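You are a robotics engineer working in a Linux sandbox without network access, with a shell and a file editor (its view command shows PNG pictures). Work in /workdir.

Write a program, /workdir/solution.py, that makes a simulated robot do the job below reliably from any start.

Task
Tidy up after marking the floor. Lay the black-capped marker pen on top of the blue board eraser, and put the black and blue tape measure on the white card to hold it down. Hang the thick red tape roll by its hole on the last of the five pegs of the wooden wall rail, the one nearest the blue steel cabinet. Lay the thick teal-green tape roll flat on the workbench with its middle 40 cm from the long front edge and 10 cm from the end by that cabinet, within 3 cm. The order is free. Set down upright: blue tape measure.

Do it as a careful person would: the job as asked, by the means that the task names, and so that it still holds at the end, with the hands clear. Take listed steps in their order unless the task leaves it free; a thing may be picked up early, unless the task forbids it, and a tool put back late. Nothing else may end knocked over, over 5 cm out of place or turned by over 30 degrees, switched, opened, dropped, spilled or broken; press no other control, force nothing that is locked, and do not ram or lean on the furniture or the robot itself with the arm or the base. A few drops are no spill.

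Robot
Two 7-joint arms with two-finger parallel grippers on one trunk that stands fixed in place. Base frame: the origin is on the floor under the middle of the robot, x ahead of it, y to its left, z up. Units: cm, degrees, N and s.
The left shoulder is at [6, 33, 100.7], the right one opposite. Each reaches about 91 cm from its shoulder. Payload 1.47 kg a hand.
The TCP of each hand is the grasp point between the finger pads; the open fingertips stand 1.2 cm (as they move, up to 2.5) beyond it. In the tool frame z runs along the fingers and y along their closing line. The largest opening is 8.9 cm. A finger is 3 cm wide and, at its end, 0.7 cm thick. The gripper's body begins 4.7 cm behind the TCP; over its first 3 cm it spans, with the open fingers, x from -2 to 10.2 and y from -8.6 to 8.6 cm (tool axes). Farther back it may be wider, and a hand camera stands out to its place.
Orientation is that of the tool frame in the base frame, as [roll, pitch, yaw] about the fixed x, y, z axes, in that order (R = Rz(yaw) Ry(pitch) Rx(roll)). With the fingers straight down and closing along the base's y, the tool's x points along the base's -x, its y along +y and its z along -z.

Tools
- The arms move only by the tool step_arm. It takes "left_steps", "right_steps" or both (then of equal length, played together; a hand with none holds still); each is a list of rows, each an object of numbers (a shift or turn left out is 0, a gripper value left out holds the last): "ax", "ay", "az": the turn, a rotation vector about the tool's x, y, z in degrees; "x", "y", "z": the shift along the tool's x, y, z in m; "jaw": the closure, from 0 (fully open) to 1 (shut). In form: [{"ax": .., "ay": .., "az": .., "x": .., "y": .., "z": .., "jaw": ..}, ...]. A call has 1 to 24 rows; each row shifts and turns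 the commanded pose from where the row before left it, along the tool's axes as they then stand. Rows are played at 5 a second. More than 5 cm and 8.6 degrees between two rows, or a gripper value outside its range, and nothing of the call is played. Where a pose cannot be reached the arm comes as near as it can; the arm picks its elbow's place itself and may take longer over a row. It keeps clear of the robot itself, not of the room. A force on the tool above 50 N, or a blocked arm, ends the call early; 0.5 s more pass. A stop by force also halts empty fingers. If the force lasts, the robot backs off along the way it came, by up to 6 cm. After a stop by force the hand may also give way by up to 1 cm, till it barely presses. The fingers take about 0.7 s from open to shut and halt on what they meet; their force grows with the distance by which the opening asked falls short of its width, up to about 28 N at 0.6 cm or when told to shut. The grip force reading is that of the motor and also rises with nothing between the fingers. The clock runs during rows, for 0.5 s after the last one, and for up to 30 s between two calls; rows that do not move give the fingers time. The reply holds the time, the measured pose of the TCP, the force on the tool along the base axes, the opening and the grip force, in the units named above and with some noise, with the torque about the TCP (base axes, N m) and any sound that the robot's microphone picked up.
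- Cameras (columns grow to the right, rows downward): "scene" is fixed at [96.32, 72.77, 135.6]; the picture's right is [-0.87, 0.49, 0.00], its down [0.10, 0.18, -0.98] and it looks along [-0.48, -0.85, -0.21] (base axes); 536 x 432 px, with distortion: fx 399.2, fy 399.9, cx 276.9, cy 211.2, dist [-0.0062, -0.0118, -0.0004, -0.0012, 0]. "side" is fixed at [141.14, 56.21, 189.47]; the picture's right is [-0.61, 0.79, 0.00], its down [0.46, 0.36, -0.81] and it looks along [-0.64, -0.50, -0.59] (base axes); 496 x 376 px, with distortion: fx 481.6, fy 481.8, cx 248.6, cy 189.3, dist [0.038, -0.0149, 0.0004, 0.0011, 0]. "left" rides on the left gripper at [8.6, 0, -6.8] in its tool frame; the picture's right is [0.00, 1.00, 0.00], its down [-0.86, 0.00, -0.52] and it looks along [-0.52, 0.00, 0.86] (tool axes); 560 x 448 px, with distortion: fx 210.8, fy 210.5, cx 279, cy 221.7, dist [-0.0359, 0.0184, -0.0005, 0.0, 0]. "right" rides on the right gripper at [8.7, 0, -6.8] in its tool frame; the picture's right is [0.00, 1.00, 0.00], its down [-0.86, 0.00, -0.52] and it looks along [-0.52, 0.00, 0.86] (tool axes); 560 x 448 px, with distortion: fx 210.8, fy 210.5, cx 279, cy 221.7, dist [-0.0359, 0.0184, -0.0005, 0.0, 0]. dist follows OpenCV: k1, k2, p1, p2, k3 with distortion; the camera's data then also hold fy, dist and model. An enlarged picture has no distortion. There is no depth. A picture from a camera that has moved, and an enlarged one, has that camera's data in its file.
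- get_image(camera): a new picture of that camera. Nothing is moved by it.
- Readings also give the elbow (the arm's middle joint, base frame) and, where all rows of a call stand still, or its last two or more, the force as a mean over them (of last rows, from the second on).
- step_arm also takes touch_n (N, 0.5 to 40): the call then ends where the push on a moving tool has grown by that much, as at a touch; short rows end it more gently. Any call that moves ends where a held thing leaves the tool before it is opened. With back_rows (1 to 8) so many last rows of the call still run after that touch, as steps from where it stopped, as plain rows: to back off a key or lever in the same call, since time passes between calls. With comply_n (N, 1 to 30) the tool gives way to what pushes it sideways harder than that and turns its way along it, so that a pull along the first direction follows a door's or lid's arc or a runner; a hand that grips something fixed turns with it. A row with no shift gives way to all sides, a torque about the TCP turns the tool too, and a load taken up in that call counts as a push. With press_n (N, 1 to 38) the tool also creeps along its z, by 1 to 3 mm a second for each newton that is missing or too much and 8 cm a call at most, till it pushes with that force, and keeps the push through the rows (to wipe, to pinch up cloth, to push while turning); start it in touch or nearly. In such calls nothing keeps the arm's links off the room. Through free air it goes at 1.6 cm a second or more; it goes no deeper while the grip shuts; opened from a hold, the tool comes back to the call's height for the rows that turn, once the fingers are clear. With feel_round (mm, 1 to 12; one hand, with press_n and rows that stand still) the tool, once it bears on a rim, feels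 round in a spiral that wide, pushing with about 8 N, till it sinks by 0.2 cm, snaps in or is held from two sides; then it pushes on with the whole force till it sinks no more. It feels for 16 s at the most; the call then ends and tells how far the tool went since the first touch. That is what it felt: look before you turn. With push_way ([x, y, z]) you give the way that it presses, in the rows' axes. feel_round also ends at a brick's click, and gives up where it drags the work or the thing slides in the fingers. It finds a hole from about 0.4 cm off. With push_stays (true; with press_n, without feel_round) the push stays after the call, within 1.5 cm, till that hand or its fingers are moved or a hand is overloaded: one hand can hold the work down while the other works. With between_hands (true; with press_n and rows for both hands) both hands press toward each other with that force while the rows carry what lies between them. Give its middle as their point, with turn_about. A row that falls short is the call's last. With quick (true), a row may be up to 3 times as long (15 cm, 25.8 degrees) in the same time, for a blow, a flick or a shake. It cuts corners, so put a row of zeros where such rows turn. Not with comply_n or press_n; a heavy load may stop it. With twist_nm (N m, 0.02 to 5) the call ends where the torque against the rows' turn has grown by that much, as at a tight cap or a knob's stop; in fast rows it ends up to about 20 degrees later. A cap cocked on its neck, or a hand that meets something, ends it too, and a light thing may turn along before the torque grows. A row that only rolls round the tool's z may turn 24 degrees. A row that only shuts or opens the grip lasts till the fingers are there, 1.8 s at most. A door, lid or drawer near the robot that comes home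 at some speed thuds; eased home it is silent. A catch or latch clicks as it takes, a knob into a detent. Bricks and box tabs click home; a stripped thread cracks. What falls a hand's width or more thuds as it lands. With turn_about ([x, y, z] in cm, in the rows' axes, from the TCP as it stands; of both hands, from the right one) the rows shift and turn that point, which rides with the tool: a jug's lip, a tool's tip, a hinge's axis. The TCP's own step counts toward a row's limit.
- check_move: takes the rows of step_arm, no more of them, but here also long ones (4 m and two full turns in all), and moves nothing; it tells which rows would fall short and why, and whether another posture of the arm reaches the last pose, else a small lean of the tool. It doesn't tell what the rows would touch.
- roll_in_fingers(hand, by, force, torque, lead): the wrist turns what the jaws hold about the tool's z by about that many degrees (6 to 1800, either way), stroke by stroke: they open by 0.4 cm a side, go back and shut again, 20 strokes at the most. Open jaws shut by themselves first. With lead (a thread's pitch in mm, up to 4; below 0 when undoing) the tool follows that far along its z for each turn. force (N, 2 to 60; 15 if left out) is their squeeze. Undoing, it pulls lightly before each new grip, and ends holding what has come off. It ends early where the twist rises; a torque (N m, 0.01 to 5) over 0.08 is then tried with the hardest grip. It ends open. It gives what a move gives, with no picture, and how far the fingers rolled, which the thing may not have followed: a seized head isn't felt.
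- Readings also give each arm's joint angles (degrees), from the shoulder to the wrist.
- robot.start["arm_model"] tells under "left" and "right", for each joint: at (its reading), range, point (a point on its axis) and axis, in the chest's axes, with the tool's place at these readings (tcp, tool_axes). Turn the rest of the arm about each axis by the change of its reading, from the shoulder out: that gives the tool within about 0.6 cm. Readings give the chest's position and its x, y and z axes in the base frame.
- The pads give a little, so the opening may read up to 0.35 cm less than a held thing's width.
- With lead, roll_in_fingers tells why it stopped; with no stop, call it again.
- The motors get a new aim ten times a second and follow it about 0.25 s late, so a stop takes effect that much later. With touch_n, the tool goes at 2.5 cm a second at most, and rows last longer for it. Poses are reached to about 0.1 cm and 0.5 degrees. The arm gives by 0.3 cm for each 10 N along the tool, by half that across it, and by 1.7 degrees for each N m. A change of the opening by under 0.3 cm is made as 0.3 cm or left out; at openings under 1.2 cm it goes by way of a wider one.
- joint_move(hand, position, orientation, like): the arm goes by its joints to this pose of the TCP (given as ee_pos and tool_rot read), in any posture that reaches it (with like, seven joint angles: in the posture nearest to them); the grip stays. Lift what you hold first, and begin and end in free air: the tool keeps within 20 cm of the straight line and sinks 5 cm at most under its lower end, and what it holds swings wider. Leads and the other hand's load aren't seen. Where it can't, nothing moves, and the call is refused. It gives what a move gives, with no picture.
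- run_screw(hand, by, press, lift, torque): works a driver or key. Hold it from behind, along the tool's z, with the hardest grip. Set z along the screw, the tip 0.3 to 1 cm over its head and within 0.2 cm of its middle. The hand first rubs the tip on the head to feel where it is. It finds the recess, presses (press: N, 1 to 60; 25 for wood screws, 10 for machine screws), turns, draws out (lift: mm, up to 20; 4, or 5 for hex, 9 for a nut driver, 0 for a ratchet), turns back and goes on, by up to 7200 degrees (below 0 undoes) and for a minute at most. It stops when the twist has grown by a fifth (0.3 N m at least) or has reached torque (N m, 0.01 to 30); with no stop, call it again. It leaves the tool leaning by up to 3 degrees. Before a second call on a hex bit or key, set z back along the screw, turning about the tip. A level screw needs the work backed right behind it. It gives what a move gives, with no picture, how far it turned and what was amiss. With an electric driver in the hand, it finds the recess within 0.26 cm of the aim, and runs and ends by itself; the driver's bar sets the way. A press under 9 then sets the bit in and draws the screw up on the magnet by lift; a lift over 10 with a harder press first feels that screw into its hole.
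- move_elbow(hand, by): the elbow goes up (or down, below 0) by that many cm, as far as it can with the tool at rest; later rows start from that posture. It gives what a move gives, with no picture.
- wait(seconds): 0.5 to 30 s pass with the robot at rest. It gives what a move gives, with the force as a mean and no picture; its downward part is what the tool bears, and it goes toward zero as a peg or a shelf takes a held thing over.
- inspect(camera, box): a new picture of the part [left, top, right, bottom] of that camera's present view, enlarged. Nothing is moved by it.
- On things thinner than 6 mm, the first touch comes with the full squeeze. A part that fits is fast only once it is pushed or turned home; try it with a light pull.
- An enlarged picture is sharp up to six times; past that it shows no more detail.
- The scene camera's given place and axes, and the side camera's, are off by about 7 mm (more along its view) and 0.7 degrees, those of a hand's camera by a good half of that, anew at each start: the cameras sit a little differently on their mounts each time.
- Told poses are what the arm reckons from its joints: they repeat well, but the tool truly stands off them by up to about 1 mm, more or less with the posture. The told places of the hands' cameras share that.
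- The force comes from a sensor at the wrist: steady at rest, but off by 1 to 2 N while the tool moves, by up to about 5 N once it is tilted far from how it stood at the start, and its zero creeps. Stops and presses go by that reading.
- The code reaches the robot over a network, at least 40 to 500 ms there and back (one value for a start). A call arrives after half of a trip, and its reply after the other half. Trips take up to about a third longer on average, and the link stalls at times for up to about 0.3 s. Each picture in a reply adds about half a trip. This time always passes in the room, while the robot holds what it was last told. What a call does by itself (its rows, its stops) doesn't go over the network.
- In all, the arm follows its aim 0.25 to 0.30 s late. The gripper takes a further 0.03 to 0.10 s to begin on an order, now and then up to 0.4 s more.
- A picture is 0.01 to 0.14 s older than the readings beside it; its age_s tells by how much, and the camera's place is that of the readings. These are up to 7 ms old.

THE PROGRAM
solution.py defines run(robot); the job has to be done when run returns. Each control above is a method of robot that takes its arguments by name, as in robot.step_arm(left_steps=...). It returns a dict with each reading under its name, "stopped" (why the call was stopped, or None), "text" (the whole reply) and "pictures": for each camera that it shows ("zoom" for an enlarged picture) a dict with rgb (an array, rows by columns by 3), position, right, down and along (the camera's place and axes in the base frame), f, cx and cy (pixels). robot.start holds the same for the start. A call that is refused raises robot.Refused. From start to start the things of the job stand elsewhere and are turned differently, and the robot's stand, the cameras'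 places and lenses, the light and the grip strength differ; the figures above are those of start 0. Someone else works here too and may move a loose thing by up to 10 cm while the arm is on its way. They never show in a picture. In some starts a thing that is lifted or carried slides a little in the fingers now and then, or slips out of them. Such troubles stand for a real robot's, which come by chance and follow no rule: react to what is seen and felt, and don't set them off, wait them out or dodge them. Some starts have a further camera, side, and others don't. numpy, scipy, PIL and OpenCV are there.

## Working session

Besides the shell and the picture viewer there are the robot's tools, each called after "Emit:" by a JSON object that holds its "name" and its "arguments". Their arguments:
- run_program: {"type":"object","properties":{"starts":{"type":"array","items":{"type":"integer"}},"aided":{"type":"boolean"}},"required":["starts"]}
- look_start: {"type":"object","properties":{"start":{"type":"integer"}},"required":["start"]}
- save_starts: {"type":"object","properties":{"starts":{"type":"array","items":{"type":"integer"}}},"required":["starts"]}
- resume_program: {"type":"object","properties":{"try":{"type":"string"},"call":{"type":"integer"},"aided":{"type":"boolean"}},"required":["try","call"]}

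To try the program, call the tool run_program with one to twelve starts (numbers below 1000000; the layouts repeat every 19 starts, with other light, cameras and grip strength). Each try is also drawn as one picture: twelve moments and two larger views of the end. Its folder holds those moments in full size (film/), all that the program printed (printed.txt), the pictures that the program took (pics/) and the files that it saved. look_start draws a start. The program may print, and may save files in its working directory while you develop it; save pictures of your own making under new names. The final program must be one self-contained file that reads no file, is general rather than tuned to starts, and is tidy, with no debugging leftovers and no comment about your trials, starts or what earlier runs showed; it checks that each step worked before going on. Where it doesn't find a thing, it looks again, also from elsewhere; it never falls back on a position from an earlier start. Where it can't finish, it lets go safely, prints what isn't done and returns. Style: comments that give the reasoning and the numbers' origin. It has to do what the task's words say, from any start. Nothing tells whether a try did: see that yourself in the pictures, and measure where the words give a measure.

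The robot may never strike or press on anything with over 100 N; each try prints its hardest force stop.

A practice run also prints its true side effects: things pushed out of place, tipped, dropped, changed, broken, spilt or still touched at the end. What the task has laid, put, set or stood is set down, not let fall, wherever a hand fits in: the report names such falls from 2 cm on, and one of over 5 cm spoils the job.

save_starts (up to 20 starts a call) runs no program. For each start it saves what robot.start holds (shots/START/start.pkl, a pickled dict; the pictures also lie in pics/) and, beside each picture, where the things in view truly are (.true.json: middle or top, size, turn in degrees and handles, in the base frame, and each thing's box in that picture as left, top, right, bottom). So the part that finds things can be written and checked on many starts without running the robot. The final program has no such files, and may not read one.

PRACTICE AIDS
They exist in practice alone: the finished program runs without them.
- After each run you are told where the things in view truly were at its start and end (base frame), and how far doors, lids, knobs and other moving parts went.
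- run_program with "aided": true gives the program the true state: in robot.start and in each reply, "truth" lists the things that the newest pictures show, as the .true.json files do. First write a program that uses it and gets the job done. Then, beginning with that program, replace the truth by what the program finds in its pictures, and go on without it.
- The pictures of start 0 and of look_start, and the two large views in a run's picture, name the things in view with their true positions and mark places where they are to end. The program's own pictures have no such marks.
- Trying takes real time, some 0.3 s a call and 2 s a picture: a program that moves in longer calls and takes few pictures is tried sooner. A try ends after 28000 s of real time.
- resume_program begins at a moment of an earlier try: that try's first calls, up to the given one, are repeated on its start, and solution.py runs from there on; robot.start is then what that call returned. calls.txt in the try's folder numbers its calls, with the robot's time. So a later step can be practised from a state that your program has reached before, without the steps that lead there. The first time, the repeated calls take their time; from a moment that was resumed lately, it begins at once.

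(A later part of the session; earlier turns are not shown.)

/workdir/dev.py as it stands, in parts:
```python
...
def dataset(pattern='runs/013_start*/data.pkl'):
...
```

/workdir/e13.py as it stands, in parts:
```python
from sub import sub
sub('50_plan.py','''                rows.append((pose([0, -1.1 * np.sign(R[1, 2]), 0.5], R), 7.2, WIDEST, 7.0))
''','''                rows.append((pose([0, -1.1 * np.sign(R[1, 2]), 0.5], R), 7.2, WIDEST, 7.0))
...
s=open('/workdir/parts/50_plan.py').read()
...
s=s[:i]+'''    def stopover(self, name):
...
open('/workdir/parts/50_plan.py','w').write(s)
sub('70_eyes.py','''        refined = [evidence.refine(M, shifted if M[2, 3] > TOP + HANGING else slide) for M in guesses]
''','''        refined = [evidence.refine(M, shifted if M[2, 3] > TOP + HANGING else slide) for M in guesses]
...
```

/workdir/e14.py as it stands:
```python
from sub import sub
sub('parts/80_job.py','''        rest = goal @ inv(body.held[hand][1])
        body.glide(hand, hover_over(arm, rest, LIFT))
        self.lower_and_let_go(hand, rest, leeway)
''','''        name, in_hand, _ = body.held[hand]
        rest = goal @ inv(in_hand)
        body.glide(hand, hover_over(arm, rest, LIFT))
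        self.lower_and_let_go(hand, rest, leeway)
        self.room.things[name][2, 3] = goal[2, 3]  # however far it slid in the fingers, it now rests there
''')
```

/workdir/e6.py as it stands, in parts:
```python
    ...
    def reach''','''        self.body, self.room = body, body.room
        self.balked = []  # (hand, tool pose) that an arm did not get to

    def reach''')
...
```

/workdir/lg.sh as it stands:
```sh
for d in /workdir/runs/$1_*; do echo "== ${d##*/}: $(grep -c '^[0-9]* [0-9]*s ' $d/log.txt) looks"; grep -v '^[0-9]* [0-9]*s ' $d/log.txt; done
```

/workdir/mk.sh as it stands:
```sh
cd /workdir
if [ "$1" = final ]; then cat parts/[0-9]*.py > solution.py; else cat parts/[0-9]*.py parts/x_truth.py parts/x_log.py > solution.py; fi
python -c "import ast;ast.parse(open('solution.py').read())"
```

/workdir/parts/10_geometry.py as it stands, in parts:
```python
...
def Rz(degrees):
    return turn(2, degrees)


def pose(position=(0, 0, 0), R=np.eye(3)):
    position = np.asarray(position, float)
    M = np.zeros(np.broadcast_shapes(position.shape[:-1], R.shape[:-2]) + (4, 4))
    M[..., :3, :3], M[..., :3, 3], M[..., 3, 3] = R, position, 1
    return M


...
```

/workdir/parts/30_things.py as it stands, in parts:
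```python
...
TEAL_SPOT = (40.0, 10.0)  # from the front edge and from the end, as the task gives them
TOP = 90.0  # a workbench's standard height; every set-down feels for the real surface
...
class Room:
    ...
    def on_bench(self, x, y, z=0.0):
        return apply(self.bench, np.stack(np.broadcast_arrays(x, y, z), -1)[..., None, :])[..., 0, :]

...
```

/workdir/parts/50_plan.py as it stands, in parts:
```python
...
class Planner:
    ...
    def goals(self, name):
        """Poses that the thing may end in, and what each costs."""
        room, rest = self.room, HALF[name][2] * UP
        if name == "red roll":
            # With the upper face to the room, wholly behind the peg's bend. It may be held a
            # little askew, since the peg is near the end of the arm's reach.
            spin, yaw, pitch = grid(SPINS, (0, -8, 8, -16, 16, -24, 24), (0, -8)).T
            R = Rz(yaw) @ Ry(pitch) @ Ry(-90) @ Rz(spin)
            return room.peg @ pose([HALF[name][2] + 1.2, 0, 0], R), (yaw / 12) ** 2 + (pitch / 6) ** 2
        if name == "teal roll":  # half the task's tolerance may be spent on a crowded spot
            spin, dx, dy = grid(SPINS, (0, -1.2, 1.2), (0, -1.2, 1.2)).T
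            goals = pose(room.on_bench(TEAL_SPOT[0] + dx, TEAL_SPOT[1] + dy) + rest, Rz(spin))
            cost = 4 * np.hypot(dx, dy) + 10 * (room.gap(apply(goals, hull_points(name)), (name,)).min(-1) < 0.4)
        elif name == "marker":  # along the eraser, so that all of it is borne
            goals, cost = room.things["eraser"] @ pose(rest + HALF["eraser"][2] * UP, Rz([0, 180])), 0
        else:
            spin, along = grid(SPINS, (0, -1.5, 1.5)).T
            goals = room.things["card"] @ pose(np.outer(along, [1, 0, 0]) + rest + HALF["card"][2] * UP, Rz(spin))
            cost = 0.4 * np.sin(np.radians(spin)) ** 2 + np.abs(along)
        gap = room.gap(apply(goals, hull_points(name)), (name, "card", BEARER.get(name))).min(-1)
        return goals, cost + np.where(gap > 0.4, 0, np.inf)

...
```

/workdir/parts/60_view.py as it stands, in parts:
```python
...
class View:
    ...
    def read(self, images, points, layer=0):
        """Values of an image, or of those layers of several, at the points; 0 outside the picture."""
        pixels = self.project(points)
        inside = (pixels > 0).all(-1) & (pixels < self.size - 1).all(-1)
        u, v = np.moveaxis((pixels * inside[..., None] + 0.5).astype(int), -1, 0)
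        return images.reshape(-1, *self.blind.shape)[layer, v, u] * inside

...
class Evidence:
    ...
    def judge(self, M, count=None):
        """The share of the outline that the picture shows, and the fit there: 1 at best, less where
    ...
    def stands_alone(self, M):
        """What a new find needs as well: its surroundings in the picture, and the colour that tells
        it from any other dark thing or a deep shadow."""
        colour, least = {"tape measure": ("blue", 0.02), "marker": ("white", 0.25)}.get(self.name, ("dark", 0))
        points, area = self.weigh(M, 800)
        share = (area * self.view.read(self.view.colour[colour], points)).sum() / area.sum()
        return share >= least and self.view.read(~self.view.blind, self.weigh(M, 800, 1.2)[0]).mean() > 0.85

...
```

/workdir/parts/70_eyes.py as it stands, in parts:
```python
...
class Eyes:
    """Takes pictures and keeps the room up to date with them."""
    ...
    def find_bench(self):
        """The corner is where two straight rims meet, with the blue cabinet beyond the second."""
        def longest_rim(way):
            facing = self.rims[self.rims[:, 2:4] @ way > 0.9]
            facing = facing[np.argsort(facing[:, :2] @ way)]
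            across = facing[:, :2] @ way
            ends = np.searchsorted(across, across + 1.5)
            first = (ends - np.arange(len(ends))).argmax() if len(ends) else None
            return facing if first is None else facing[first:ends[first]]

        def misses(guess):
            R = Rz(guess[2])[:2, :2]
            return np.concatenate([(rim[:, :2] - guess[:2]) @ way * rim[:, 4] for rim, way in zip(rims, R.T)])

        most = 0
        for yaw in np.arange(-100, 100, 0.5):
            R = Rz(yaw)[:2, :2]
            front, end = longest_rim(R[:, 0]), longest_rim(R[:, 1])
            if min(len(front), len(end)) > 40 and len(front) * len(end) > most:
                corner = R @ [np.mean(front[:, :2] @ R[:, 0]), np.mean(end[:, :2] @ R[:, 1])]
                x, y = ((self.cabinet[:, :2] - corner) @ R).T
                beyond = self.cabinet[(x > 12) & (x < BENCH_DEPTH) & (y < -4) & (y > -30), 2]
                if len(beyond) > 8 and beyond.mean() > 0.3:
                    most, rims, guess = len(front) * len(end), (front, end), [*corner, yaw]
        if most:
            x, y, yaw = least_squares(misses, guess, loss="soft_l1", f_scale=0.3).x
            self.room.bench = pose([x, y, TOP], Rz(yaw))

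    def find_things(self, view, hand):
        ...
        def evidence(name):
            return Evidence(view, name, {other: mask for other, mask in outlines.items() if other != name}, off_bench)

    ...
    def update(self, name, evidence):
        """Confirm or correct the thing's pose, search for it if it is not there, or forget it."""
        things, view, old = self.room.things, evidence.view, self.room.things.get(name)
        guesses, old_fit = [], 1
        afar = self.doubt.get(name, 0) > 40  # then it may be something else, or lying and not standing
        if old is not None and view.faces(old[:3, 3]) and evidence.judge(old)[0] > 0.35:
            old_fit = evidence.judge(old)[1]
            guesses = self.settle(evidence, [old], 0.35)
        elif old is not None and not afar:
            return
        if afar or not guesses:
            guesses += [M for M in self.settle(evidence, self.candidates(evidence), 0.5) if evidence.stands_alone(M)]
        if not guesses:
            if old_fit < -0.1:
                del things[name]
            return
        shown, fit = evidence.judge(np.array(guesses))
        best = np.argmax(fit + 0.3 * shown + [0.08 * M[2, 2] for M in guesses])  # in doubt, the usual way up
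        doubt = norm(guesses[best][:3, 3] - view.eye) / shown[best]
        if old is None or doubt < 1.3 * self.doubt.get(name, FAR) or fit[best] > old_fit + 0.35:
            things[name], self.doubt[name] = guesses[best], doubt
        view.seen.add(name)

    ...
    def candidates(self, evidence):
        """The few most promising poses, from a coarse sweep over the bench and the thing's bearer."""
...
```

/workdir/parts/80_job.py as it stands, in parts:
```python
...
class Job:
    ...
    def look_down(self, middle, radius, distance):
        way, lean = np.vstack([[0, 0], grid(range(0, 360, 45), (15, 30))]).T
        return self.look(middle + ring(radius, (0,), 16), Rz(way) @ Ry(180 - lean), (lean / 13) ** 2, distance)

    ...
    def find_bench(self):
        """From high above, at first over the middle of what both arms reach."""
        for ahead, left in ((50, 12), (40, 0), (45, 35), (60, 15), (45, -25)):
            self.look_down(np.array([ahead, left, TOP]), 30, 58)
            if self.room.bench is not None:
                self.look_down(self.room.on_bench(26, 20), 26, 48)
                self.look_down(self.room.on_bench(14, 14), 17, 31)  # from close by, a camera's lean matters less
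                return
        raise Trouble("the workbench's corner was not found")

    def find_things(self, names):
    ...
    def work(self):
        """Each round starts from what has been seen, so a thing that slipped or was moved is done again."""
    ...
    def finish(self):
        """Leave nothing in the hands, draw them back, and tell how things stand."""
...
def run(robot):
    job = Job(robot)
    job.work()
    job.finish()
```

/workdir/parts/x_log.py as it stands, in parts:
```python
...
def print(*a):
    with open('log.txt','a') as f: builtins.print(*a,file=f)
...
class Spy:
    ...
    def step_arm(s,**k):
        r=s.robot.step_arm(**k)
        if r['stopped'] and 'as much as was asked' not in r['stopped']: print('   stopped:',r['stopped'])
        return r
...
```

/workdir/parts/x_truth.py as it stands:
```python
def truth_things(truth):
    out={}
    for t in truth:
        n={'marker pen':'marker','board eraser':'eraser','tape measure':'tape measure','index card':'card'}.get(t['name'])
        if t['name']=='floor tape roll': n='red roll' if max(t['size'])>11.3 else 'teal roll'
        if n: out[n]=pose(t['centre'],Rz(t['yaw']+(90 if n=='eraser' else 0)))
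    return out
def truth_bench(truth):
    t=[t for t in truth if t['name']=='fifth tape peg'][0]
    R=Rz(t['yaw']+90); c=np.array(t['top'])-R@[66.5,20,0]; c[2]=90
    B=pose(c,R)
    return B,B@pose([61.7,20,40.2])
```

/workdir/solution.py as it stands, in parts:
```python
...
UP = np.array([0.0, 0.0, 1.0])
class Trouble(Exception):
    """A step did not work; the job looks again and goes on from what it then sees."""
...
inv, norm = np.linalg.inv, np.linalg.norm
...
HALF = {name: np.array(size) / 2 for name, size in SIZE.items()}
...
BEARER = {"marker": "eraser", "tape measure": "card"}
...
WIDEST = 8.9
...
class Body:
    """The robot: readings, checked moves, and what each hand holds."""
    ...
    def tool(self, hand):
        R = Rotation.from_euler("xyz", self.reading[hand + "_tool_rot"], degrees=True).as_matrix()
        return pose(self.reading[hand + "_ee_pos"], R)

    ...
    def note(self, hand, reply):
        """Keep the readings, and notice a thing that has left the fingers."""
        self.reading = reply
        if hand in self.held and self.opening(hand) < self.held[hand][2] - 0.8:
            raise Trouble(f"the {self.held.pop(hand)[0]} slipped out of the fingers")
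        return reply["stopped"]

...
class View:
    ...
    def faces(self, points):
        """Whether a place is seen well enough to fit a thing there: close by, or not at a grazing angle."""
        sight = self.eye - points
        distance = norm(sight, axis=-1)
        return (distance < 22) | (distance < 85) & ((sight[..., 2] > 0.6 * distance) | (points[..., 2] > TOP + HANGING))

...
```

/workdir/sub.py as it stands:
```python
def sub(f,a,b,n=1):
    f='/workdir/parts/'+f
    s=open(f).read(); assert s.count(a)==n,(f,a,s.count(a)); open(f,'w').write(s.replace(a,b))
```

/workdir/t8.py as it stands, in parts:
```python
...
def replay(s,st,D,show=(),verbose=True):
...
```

```bash
cd /workdir && sed -i "s#parts/80_job.py#80_job.py#" e14.py && python e14.py && sh mk.sh && sh lg.sh 018; cat runs/018_start50/calls.txt | head -5; ls runs/018_start50
```

```text
== 018_start50: 23 looks
   ! tape measure ERR [ 0.4 -0.6  0. ] 13
All four things are in place.
== 018_start51: 23 looks
All four things are in place.
== 018_start52: 30 looks
   stopped: stopped in row 5 (right hand): the held thing left the tool; the commanded pose is now the measured one
At 103 s: the tape measure slipped out of the fingers.
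   ! tape measure now at [ 59.5 -16.6  93.3] up 1
   ! marker LOST
At 190 s: the marker is not between the fingers.
   ! marker now at [49.9 -0.6 90.9] up 1
All four things are in place.
== 018_start53: 23 looks
All four things are in place.
== 018_start54: 23 looks
All four things are in place.
== 018_start55: 27 looks
   ! teal roll LOST 
   ! tape measure LOST 
   ! marker LOST
   ! teal roll now at [28.  47.6 92.5] up 1 
   ! tape measure now at [45.7 30.  93.3] up 1 
   ! marker now at [23.1 31.  90.9] up 1
   ! tape measure now at [44.6 30.8 91.6] up 0 
   ! tape measure ERR [-0.8  1.1 -1.7] 82
At 81 s: the tape measure is no longer where it was.
   ! tape measure now at [45.3 29.4 93.3] up 1
All four things are in place.
== 018_start56: 23 looks
   ! tape measure ERR [ 0.2 -0.2  0. ] 9
All four things are in place.
== 018_start57: 23 looks
All four things are in place.
== 018_start58: 23 looks
All four things are in place.
== 018_start59: 23 looks
All four things are in place.
== 018_start60: 26 looks
   ! tape measure ERR [-0.9  0.1  0. ] -5
   ! marker now at [41.9  5.7 90.9] up 1
At 176 s: the fingers met something on the way to the marker.
   ! tape measure ERR [-1.1 -0.7  0.9] 3
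All four things are in place.
== 018_start61: 26 looks
   ! marker LOST
At 155 s: the marker is not between the fingers.
   ! marker now at [37.8 -2.3 90.9] up 1
All four things are in place.
1 3.3 s joint_move
2 5.9 s joint_move
3 6.0 s get_image
4 10.6 s joint_move
5 10.7 s get_image
calls.txt
data.pkl
film
film.png
log.txt
pics
printed.txt
solution.py
```

```bash
cd /workdir && cat runs/018_start55/log.txt | head -30; cat v2.py v4.py dev.py t8.py
```

```text
0 6s find_bench/look_down left [ 29.8  39.7 138.1]
1 9s find_bench/look_down left [ 32.9  16.2 137.2] 
   ! teal roll LOST 
   ! tape measure LOST 
   ! marker LOST
2 14s find_bench/look_down left [ 42.5  40.6 136.1] 
   ! teal roll now at [28.  47.6 92.5] up 1 
   ! tape measure now at [45.7 30.  93.3] up 1 
   ! marker now at [23.1 31.  90.9] up 1
3 20s find_bench/look_down left [ 31.2  40.9 116.9]
4 24s find_peg/look_at_rail left [ 64.5  50.2 135.2]
5 30s find_peg/look_at_rail left [ 64.5  40.2 124.7]
6 37s move/take left [ 60.   37.8 102. ] 
   ! tape measure now at [44.6 30.8 91.6] up 0 
   ! tape measure ERR [-0.8  1.1 -1.7] 82
7 45s move/take left [62.8 28.6 94. ]
8 55s move/hang left [ 64.5  39.6 129.4]
9 74s move/hang left [ 66.5  40.5 125.9]
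10 81s move/take left [ 44.8  31.2 100.7]
At 81 s: the tape measure is no longer where it was.
11 83s attempt/recover left [ 44.8  31.2 100.9]
12 86s find_things/look_down left [ 44.1  30.3 116.1] 
   ! tape measure now at [45.3 29.4 93.3] up 1
13 89s move/take left [ 45.3  29.4 102.1]
14 96s move/take left [45.2 29.5 94.2]
15 102s move/put left [ 44.1  51.5 100.4]
16 115s move/put left [ 44.5  51.8 102.5]
17 120s move/take left [ 31.   50.2 102. ]
18 126s move/take left [30.8 50.6 94. ]
19 135s move/put left [ 62.1  38.9 100. ]
import sys
exec(open('t8.py').read().split("if __name__")[0])
import os; S=dataset(os.environ.get('DS','runs/013_start*/data.pkl')); n=sys.argv[1]; ims=[]; lab=[]
for a in sys.argv[2:]:
    s,k=map(int,a.split('/')); st,D=S[s]
    room=Room(); fr=FR(st); body=Body(fr,room); eyes=Eyes(body); TT=truth_things(st['truth'])
    for j,d in enumerate(D[:k+1]):
        TT.update(truth_things(d['truth']))
        if j<4 or j==k: fr.d=d; body.reading=d['reading']; v=eyes.picture(d['hand'])
    M=TT[n]; px=v.project(apply(M,LOOKS[n].points)); c=(px.min(0)+px.max(0))/2; r=max((px.max(0)-px.min(0)).max()*0.7,22); z=200/(2*r)
    A=np.array([[z,0,100-z*c[0]],[0,z,100-z*c[1]]])
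    im=cv2.warpAffine(v.rgb,A,(200,200),flags=cv2.INTER_CUBIC)
    C=v.colour; cl=sum(C[q][...,None]*np.array(col) for q,col in dict(dark=(0,0,0),white=(255,255,255),blue=(0,0,255),wood=(160,110,40),red=(255,0,0),teal=(0,255,0)).items())+np.maximum(0,1-sum(C.values()))[...,None]*np.array((255,0,255))
    cl=cv2.warpAffine(cl.clip(0,255).astype(np.uint8),A,(200,200),flags=cv2.INTER_NEAREST)
    h=cv2.convexHull(((px-c)*z+100).astype(np.int32)); cv2.polylines(cl,[h],True,(0,255,255),1); cv2.polylines(im,[h],True,(0,255,255),1)
    ims+=[im,cl]; lab+=[f'{a} d={norm(M[:3,3]-v.eye):.0f}','']
sheet(ims,8,scale=1,labels=lab)
import sys,os
exec(open('t8.py').read().split("if __name__")[0])
S=dataset(os.environ.get('DS','runs/013_start*/data.pkl')); ims=[]
import io,contextlib
for a in sys.argv[1:]:
    s,ks=a.split('/'); s=int(s); ks=[int(k) for k in ks.split(',')]; st,D=S[s]
    with contextlib.redirect_stdout(io.StringIO()): ims+=replay(s,st,D[:max(ks)+1],show=ks)[0]
sheet(ims,min(3,len(ims)),scale=0.9)
import pickle,json,glob,time
import numpy as np
for f in sorted(glob.glob('/workdir/parts/[0-9]*.py')): exec(compile(open(f).read(),f,'exec'))
exec(open('/workdir/parts/x_truth.py').read())
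np.set_printoptions(precision=1,suppress=True,linewidth=170)
def load(s):
    d=pickle.load(open(f'/workdir/shots/{s}/start.pkl','rb'))
    d['truth']=[t for f in glob.glob(f'/workdir/shots/{s}/pics/*.true.json') for t in json.load(open(f))['things']]
    return d
class Fake:
    def __init__(s,d): s.start=d
def dataset(pattern='runs/013_start*/data.pkl'):
    out={}
    for f in sorted(glob.glob('/workdir/'+pattern)):
        st,D=pickle.load(open(f,'rb'))
        for d in D: d['pic']['rgb']=cv2.imdecode(d['pic'].pop('png'),1)
        n=int(f.split('start')[1].split('/')[0])
        if 'pictures' not in st: st['pictures']={h:p for h,p in load(n)['pictures'].items() if h in HANDS}
        out[n]=(st,D)
    return out
def sheet(ims,n,out='/workdir/v/a.png',scale=0.7,labels=None):
    ims=[cv2.resize(np.ascontiguousarray(a[...,::-1] if a.ndim==3 else np.dstack([a]*3)),None,fx=scale,fy=scale,interpolation=cv2.INTER_AREA) for a in ims]
    for a,l in zip(ims,labels or []): cv2.putText(a,str(l),(4,14),0,0.5,(0,255,255),1)
    while len(ims)%n: ims.append(ims[0]*0)
    cv2.imwrite(out,np.vstack([np.hstack(ims[i:i+n]) for i in range(0,len(ims),n)]))
import sys
exec(open('dev.py').read())
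class FR:
    def __init__(s,st): s.start=st
    def get_image(s,camera): return {'pictures':{camera:s.d['pic']}}
def err(n,M,T):
    e=M[:3,3]-T[:3,3]; a=(heading(M[:3,0])-heading(T[:3,0])+90)%180-90
    return e,(0 if n in ROLLS else a)
def overlay(v,im,things):
    im=im.copy(); im[v.blind]//=2
    for n,M in things.items():
        m=v.outline(apply(M,LOOKS[n].points)).astype(np.uint8); cv2.drawContours(im,cv2.findContours(m,0,1)[0],-1,(255,0,255) if n in v.seen else (0,255,255),1)
    return im
def replay(s,st,D,show=(),verbose=True):
    room=Room(); fr=FR(st); body=Body(fr,room); eyes=Eyes(body); B,P=truth_bench(st['truth']); last=[]; wall=[]; ims=[]; stats=[]; TT=truth_things(st['truth'])
    for k,d in enumerate(D[:32]):
        fr.d=d; body.reading=d['reading']; prev=dict(body.held); body.held=dict(d['held']); h=d['hand']
        for hh,x in body.held.items(): room.things.pop(x[0],None)
        for hh,x in prev.items():
            if hh not in body.held: room.things[x[0]]=d['things'][x[0]]; eyes.doubt.pop(x[0],None)
        if 'take' in d['tag'] and room.peg is None and room.bench is not None and k<9:
            eyes.find_peg(wall); print(s,'peg',None if room.peg is None else (inv(P)@room.peg)[:3,3].round(2).tolist())
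        t=time.time(); v=eyes.look(h); wall=[*wall[-1:],v] if 'rail' in d['tag'] else wall; t=time.time()-t; TT.update(truth_things(d['truth']))
        if k<2:
            L=None if room.bench is None else inv(B)@room.bench
            if k==1: print(s,k,'bench',None if L is None else (L[:2,3].round(2).tolist(),round(float(heading(L[:3,0])),2)),'found',len(room.things),f'{t:.1f}s')
        o=[]
        for n in LOOKS:
            if n in room.things and n in TT:
                e,a=err(n,room.things[n],TT[n]); stats.append((n,d['tag'],k,norm(e),abs(a),n in v.seen))
                if norm(e)>0.8 or abs(a)>8 or (room.things[n][2,2]<.9 and TT[n][2,3]<110): o.append(f"{n} e={e} a={a:.0f} up={room.things[n][2,2]:.0f} {'seen' if n in v.seen else ''}")
            elif k>0 and not any(x[0]==n for x in body.held.values()): o.append(n+' MISSING')
        for hh,x in body.held.items():
            if x[0] in ROLLS:
                e=(body.tool(hh)@x[1])[:3,3]-TT[x[0]][:3,3]
                if verbose or norm(e)>0.7: o.append(f'held {x[0]} e={e} tilt {angle_between(x[1],d["held"][hh][1]):.0f}')
        new=[x for x in o if x.replace('seen','') not in last]; last=[x.replace('seen','') for x in o]
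        if new: print(s,k,d['tag'][-9:],*new,sep=' | ')
        if k in show: ims.append(overlay(v,d['pic']['rgb'],room.things))
    return ims,stats,eyes
if __name__=='__main__':
    import os; S=dataset(os.environ.get('DS','runs/013_start*/data.pkl')); A=[]
    for s in ([int(a) for a in sys.argv[1:]] or S):
        t=time.time(); ims,stats,eyes=replay(s,*S[s],verbose=False); A+=stats; print('   ',s,'clutter',len(eyes.room.clutter),eyes.room.clutter[eyes.room.clutter[:,1]<48].tolist()[:6],round(time.time()-t))
    for n in LOOKS:
        x=np.array([a[3:5] for a in A if a[0]==n and a[5]]); print(n,len(x),np.percentile(x,(50,90,100),axis=0).T.round(2).tolist())
```

```bash
cd /workdir && DS='runs/018_start55/data.pkl' python v4.py 55/0,1,2,6,10,12
```

```text
(no output)
```

View /workdir/v/a.png

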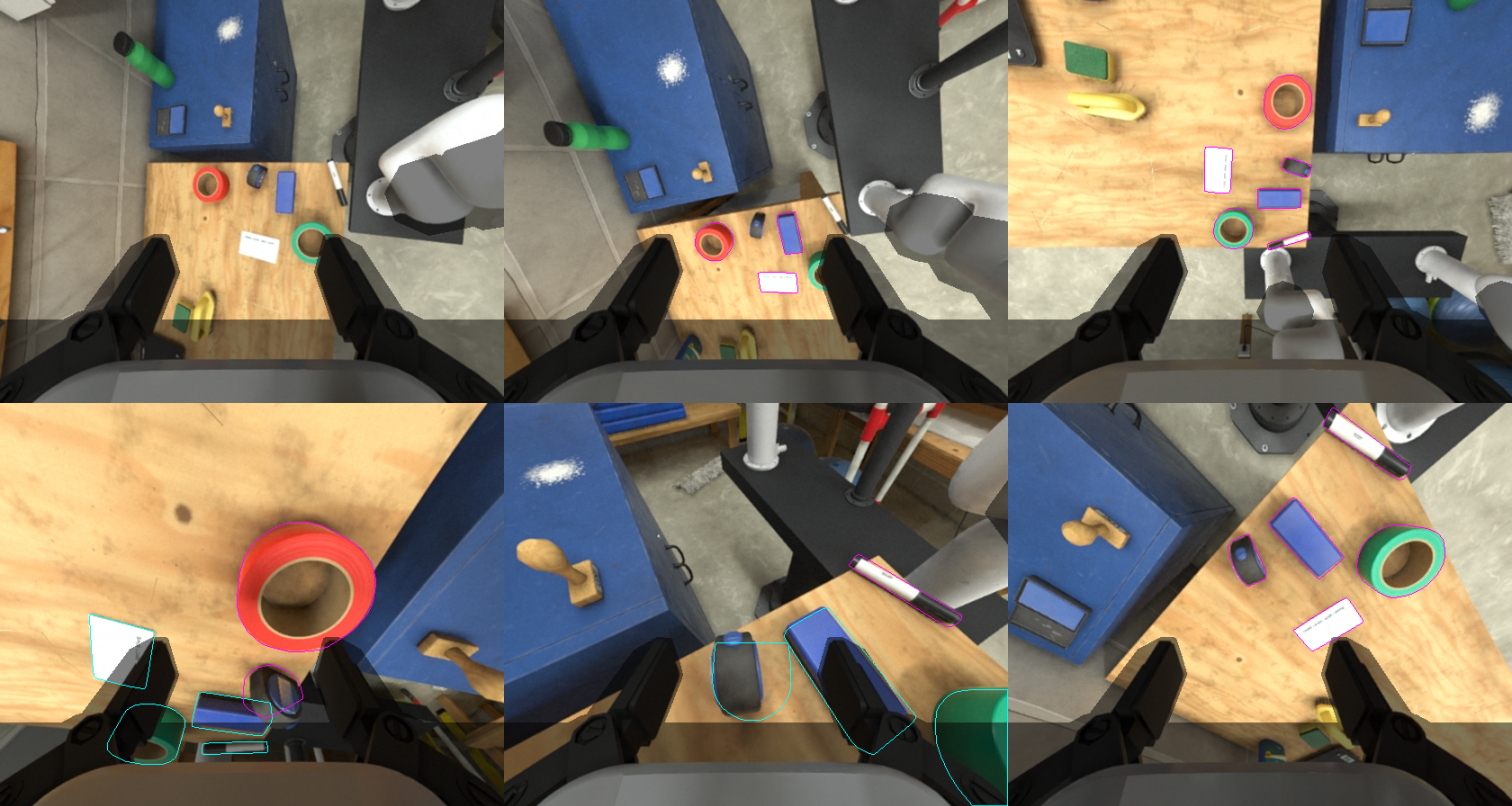

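```bash
cd /workdir && cat > t18.py <<'EOF'
import sys,os
exec(open('t8.py').read().split("if __name__")[0])
S=dataset(sys.argv[1]); s=int(sys.argv[2]); name=sys.argv[3]
set0=Eyes.settle
def settle(self,ev,g,least):
    r=set0(self,ev,g,least)
    if ev.name==name:
        print('    settle',least,len(g),'doubt',round(self.doubt.get(name,0)),[(M[:3,3].round(1).tolist(),int(round(M[2,2])),np.round(ev.judge(M),2).tolist(),bool(ev.stands_alone(M))) for M in r])
    return r
Eyes.settle=settle
l0=Eyes.look; K=[0]
def look(self,h):
    print('look',K[0]); K[0]+=1; return l0(self,h)
Eyes.look=look
st,D=S[s]; replay(s,st,D[:int(sys.argv[4])+1],verbose=False)
EOF
python t18.py 'runs/018_start55/data.pkl' 55 'tape measure' 12 | cut -c1-420
```

```text
look 0
look 1
    settle 0.5 6 doubt 0 [([34.8, 20.3, 91.6], 0, [0.76, 0.89], False), ([34.1, 20.9, 91.6], 0, [0.8, 0.88], False), ([33.9, 20.5, 91.6], 0, [0.72, 0.91], False), ([34.9, 20.7, 91.6], 0, [0.75, 0.92], False), ([34.1, 20.7, 91.6], 0, [0.82, 0.69], False), ([34.8, 20.3, 91.6], 0, [0.76, 0.89], False)]
55 1 bench ([5.87, -8.03], 8.5) found 3 2.1s
55 | 1 | look_down | teal roll MISSING | tape measure MISSING | marker MISSING
look 2
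    settle 0.5 6 doubt 0 [([45.7, 30.0, 93.4], 1, [0.98, 0.46], True), ([45.7, 30.0, 93.4], 1, [0.98, 0.5], True)]
look 3
    settle 0.35 1 doubt 54 [([45.3, 30.0, 93.4], 1, [0.77, 0.84], True)]
    settle 0.5 6 doubt 54 [([45.3, 30.0, 93.4], 1, [0.76, 0.84], True), ([45.7, 29.9, 91.6], 0, [0.87, 0.52], True), ([45.5, 28.8, 91.6], 0, [0.82, 0.6], True), ([45.7, 29.9, 91.6], 0, [0.83, 0.53], True), ([45.9, 29.7, 91.6], 0, [0.81, 0.6], True), ([46.1, 29.9, 91.6], 0, [0.85, 0.53], True)]
look 4
    settle 0.5 0 doubt 49 []
look 5
    settle 0.5 0 doubt 49 []
55 peg [-0.16, -0.07, -0.1]
look 6
    settle 0.5 6 doubt 49 [([45.6, 29.9, 93.4], 1, [0.52, 0.94], False), ([44.6, 30.8, 91.6], 0, [0.78, 0.72], True), ([44.7, 29.6, 91.6], 0, [0.78, 0.62], True), ([45.3, 31.2, 93.4], 1, [0.64, 0.67], False), ([44.4, 30.1, 91.6], 0, [0.75, 0.6], True), ([44.7, 30.7, 91.6], 0, [0.77, 0.53], True)]
55 | 6 | move/take | tape measure e=[-0.8  1.1 -1.7] a=82 up=0 seen
look 7
look 8
look 9
look 10
    settle 0.35 1 doubt 40 []
    settle 0.5 6 doubt 40 [([45.4, 29.6, 93.4], 1, [0.91, 0.72], False), ([45.4, 29.6, 93.4], 1, [0.91, 0.72], False), ([45.4, 29.7, 93.4], 1, [0.91, 0.71], False)]
look 11
    settle 0.35 1 doubt 40 []
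    settle 0.5 6 doubt 40 [([45.4, 29.7, 93.4], 1, [0.92, 0.72], False), ([45.4, 29.7, 93.4], 1, [0.92, 0.72], False), ([45.4, 29.7, 93.4], 1, [0.92, 0.72], False), ([45.4, 29.7, 93.4], 1, [0.92, 0.72], False)]
look 12
    settle 0.35 1 doubt 40 []
    settle 0.5 6 doubt 40 [([45.3, 29.4, 93.4], 1, [1.0, 0.74], True), ([45.3, 29.3, 93.4], 1, [1.0, 0.72], True)]
```

```bash
cd /workdir && cat > e15.py <<'EOF'
from sub import sub
sub('70_eyes.py','''        if old is not None and view.faces(old[:3, 3]) and evidence.judge(old)[0] > 0.35:
            old_fit = evidence.judge(old)[1]
            guesses = self.settle(evidence, [old], 0.35)
        elif old is not None and not afar:
            return
        if afar or not guesses:
            guesses += [M for M in self.settle(evidence, self.candidates(evidence), 0.5) if evidence.stands_alone(M)]
''','''        out_of_sight = old is not None and not (view.faces(old[:3, 3]) and evidence.judge(old)[0] > 0.35)
        if out_of_sight and not afar:
            return
        if old is not None and not out_of_sight:
            old_fit = evidence.judge(old)[1]
            guesses = self.settle(evidence, [old], 0.35)
        if afar or not guesses:
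            # A picture too poor to test the old pose cannot put a better one in the same place.
            guesses += [M for M in self.settle(evidence, self.candidates(evidence), 0.5)
                        if evidence.stands_alone(M) and not (out_of_sight and norm(M[:3, 3] - old[:3, 3]) < 5)]
''')
sub('50_plan.py','''        room, rest = self.room, HALF[name][2] * UP
        if name == "red roll":''','''        room, rest = self.room, HALF[name][2] * UP
        if name in BEARER and BEARER[name] not in room.things:
            raise Trouble(f"the {BEARER[name]} is no longer where it was")
        if name == "red roll":''')
sub('80_job.py','''    job.work()
    job.finish()''','''    try:
        job.work()
    finally:
        job.finish()''')
EOF
python e15.py
cat > parts/x_drop.py <<'EOF'
# practice only: let the victim go once, somewhere along its carry, to exercise the recovery
follow0=Body.follow; DROP={}
def follow(s,hand,way,touch=None):
    import inspect as I
    if 'rng' not in DROP:
        DROP['rng']=rng=np.random.default_rng(int(s.robot.start['pictures']['left']['rgb'].sum())); DROP['who']=VICTIMS[rng.integers(len(VICTIMS))]
    if hand in s.held and s.held[hand][0]==DROP['who'] and 'done' not in DROP and I.stack()[1].function=='carry' and len(way)>3:
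        DROP['done']=1; k=int(DROP['rng'].integers(1,min(len(way),MAXROW)))
        steps=inv(np.concatenate([s.tool(hand)[None],way[:-1]]))@way; turns=Rotation.from_matrix(steps[:,:3,:3]).as_rotvec(degrees=True)
        rows=[dict(zip(("x","y","z","ax","ay","az"),map(float,(*st[:3,3]/100,*sw)))) for st,sw in zip(steps,turns)][:k+3]
        rows[k]['jaw']=float(1-(s.held[hand][2]+0.9)/WIDEST)
        s.robot.step_arm(**{hand+'_steps':rows}); s.robot.wait(seconds=1)
        r=s.robot.step_arm(**{hand+'_steps':[{'jaw':1.0}]})
        print('   DROPPED',DROP['who'],'row',k,'of',len(way),'at',way[k][:3,3])
        s.note(hand,r); return False
    return follow0(s,hand,way,touch)
Body.follow=follow
EOF
cat > mk.sh <<'EOF'
cd /workdir
if [ "$1" = final ]; then cat parts/[0-9]*.py > solution.py; else cat parts/[0-9]*.py parts/x_truth.py parts/x_log.py > solution.py; fi
if [ "$1" = drop ]; then echo "VICTIMS=$2; MAXROW=$3" >> solution.py; cat parts/x_drop.py >> solution.py; fi
python -c "import ast;ast.parse(open('solution.py').read())"
EOF
DS='runs/018_start55/data.pkl' python t8.py; sh mk.sh drop "['tape measure']" 20
```

```text
55 1 bench ([5.87, -8.03], 8.5) found 3 2.2s
55 | 1 | look_down | teal roll MISSING | tape measure MISSING | marker MISSING
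55 peg [-0.16, -0.07, -0.1]
    55 clutter 757 [[40.5, 47.5], [41.5, 47.5], [42.5, 47.5]] 17
red roll 7 [[0.33, 0.49, 0.6], [0.0, 0.0, 0.0]]
teal roll 8 [[0.14, 0.29, 0.33], [0.0, 0.0, 0.0]]
card 8 [[0.17, 0.42, 0.51], [0.6, 0.78, 1.2]]
eraser 14 [[0.1, 0.44, 0.6], [0.8, 0.8, 0.8]]
tape measure 9 [[0.21, 0.38, 0.43], [0.8, 2.0, 4.8]]
marker 10 [[0.26, 0.34, 0.5], [2.8, 3.6, 3.6]]
```

```bash
cd /workdir && cat > e16.py <<'EOF'
from sub import sub
sub('80_job.py','''        """From high above, at first over the middle of what both arms reach."""
        for ahead, left in ((50, 12), (40, 0), (45, 35), (60, 15), (45, -25)):
            self.look_down(np.array([ahead, left, TOP]), 30, 58)
            if self.room.bench is not None:
                self.look_down(self.room.on_bench(26, 20), 26, 48)
                self.look_down(self.room.on_bench(14, 14), 17, 31)  # from close by, a camera's lean matters less
                return
        raise Trouble("the workbench's corner was not found")
''','''        """From high above, at first over the middle of what both arms reach. Then from close by, where
        a camera's lean matters less, until a look moves the teal roll's spot by under half its tolerance."""
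        room = self.room
        for ahead, left in ((50, 12), (40, 0), (45, 35), (60, 15), (45, -25)):
            if room.bench is None:
                self.look_down(np.array([ahead, left, TOP]), 30, 58)
        if room.bench is not None:
            self.look_down(room.on_bench(26, 20), 26, 48)
            for _ in range(3):
                before = room.on_bench(*TEAL_SPOT)
                self.look_down(room.on_bench(14, 14), 17, 31)
                if norm(room.on_bench(*TEAL_SPOT) - before) < 1.5:
                    return
        raise Trouble("the workbench's corner was not found")
''')
sub('70_eyes.py','''            self.room.bench = pose([x, y, TOP], Rz(yaw))
''','''            if self.room.bench is not None and norm(self.room.bench[:2, 3] - [x, y]) > 3:
                self.bare[:] = self.covered[:] = False  # they were mapped from the wrong corner
            self.room.bench = pose([x, y, TOP], Rz(yaw))
''')
EOF
python e16.py; sh mk.sh drop "['tape measure']" 20
```

```text
(no output)
```

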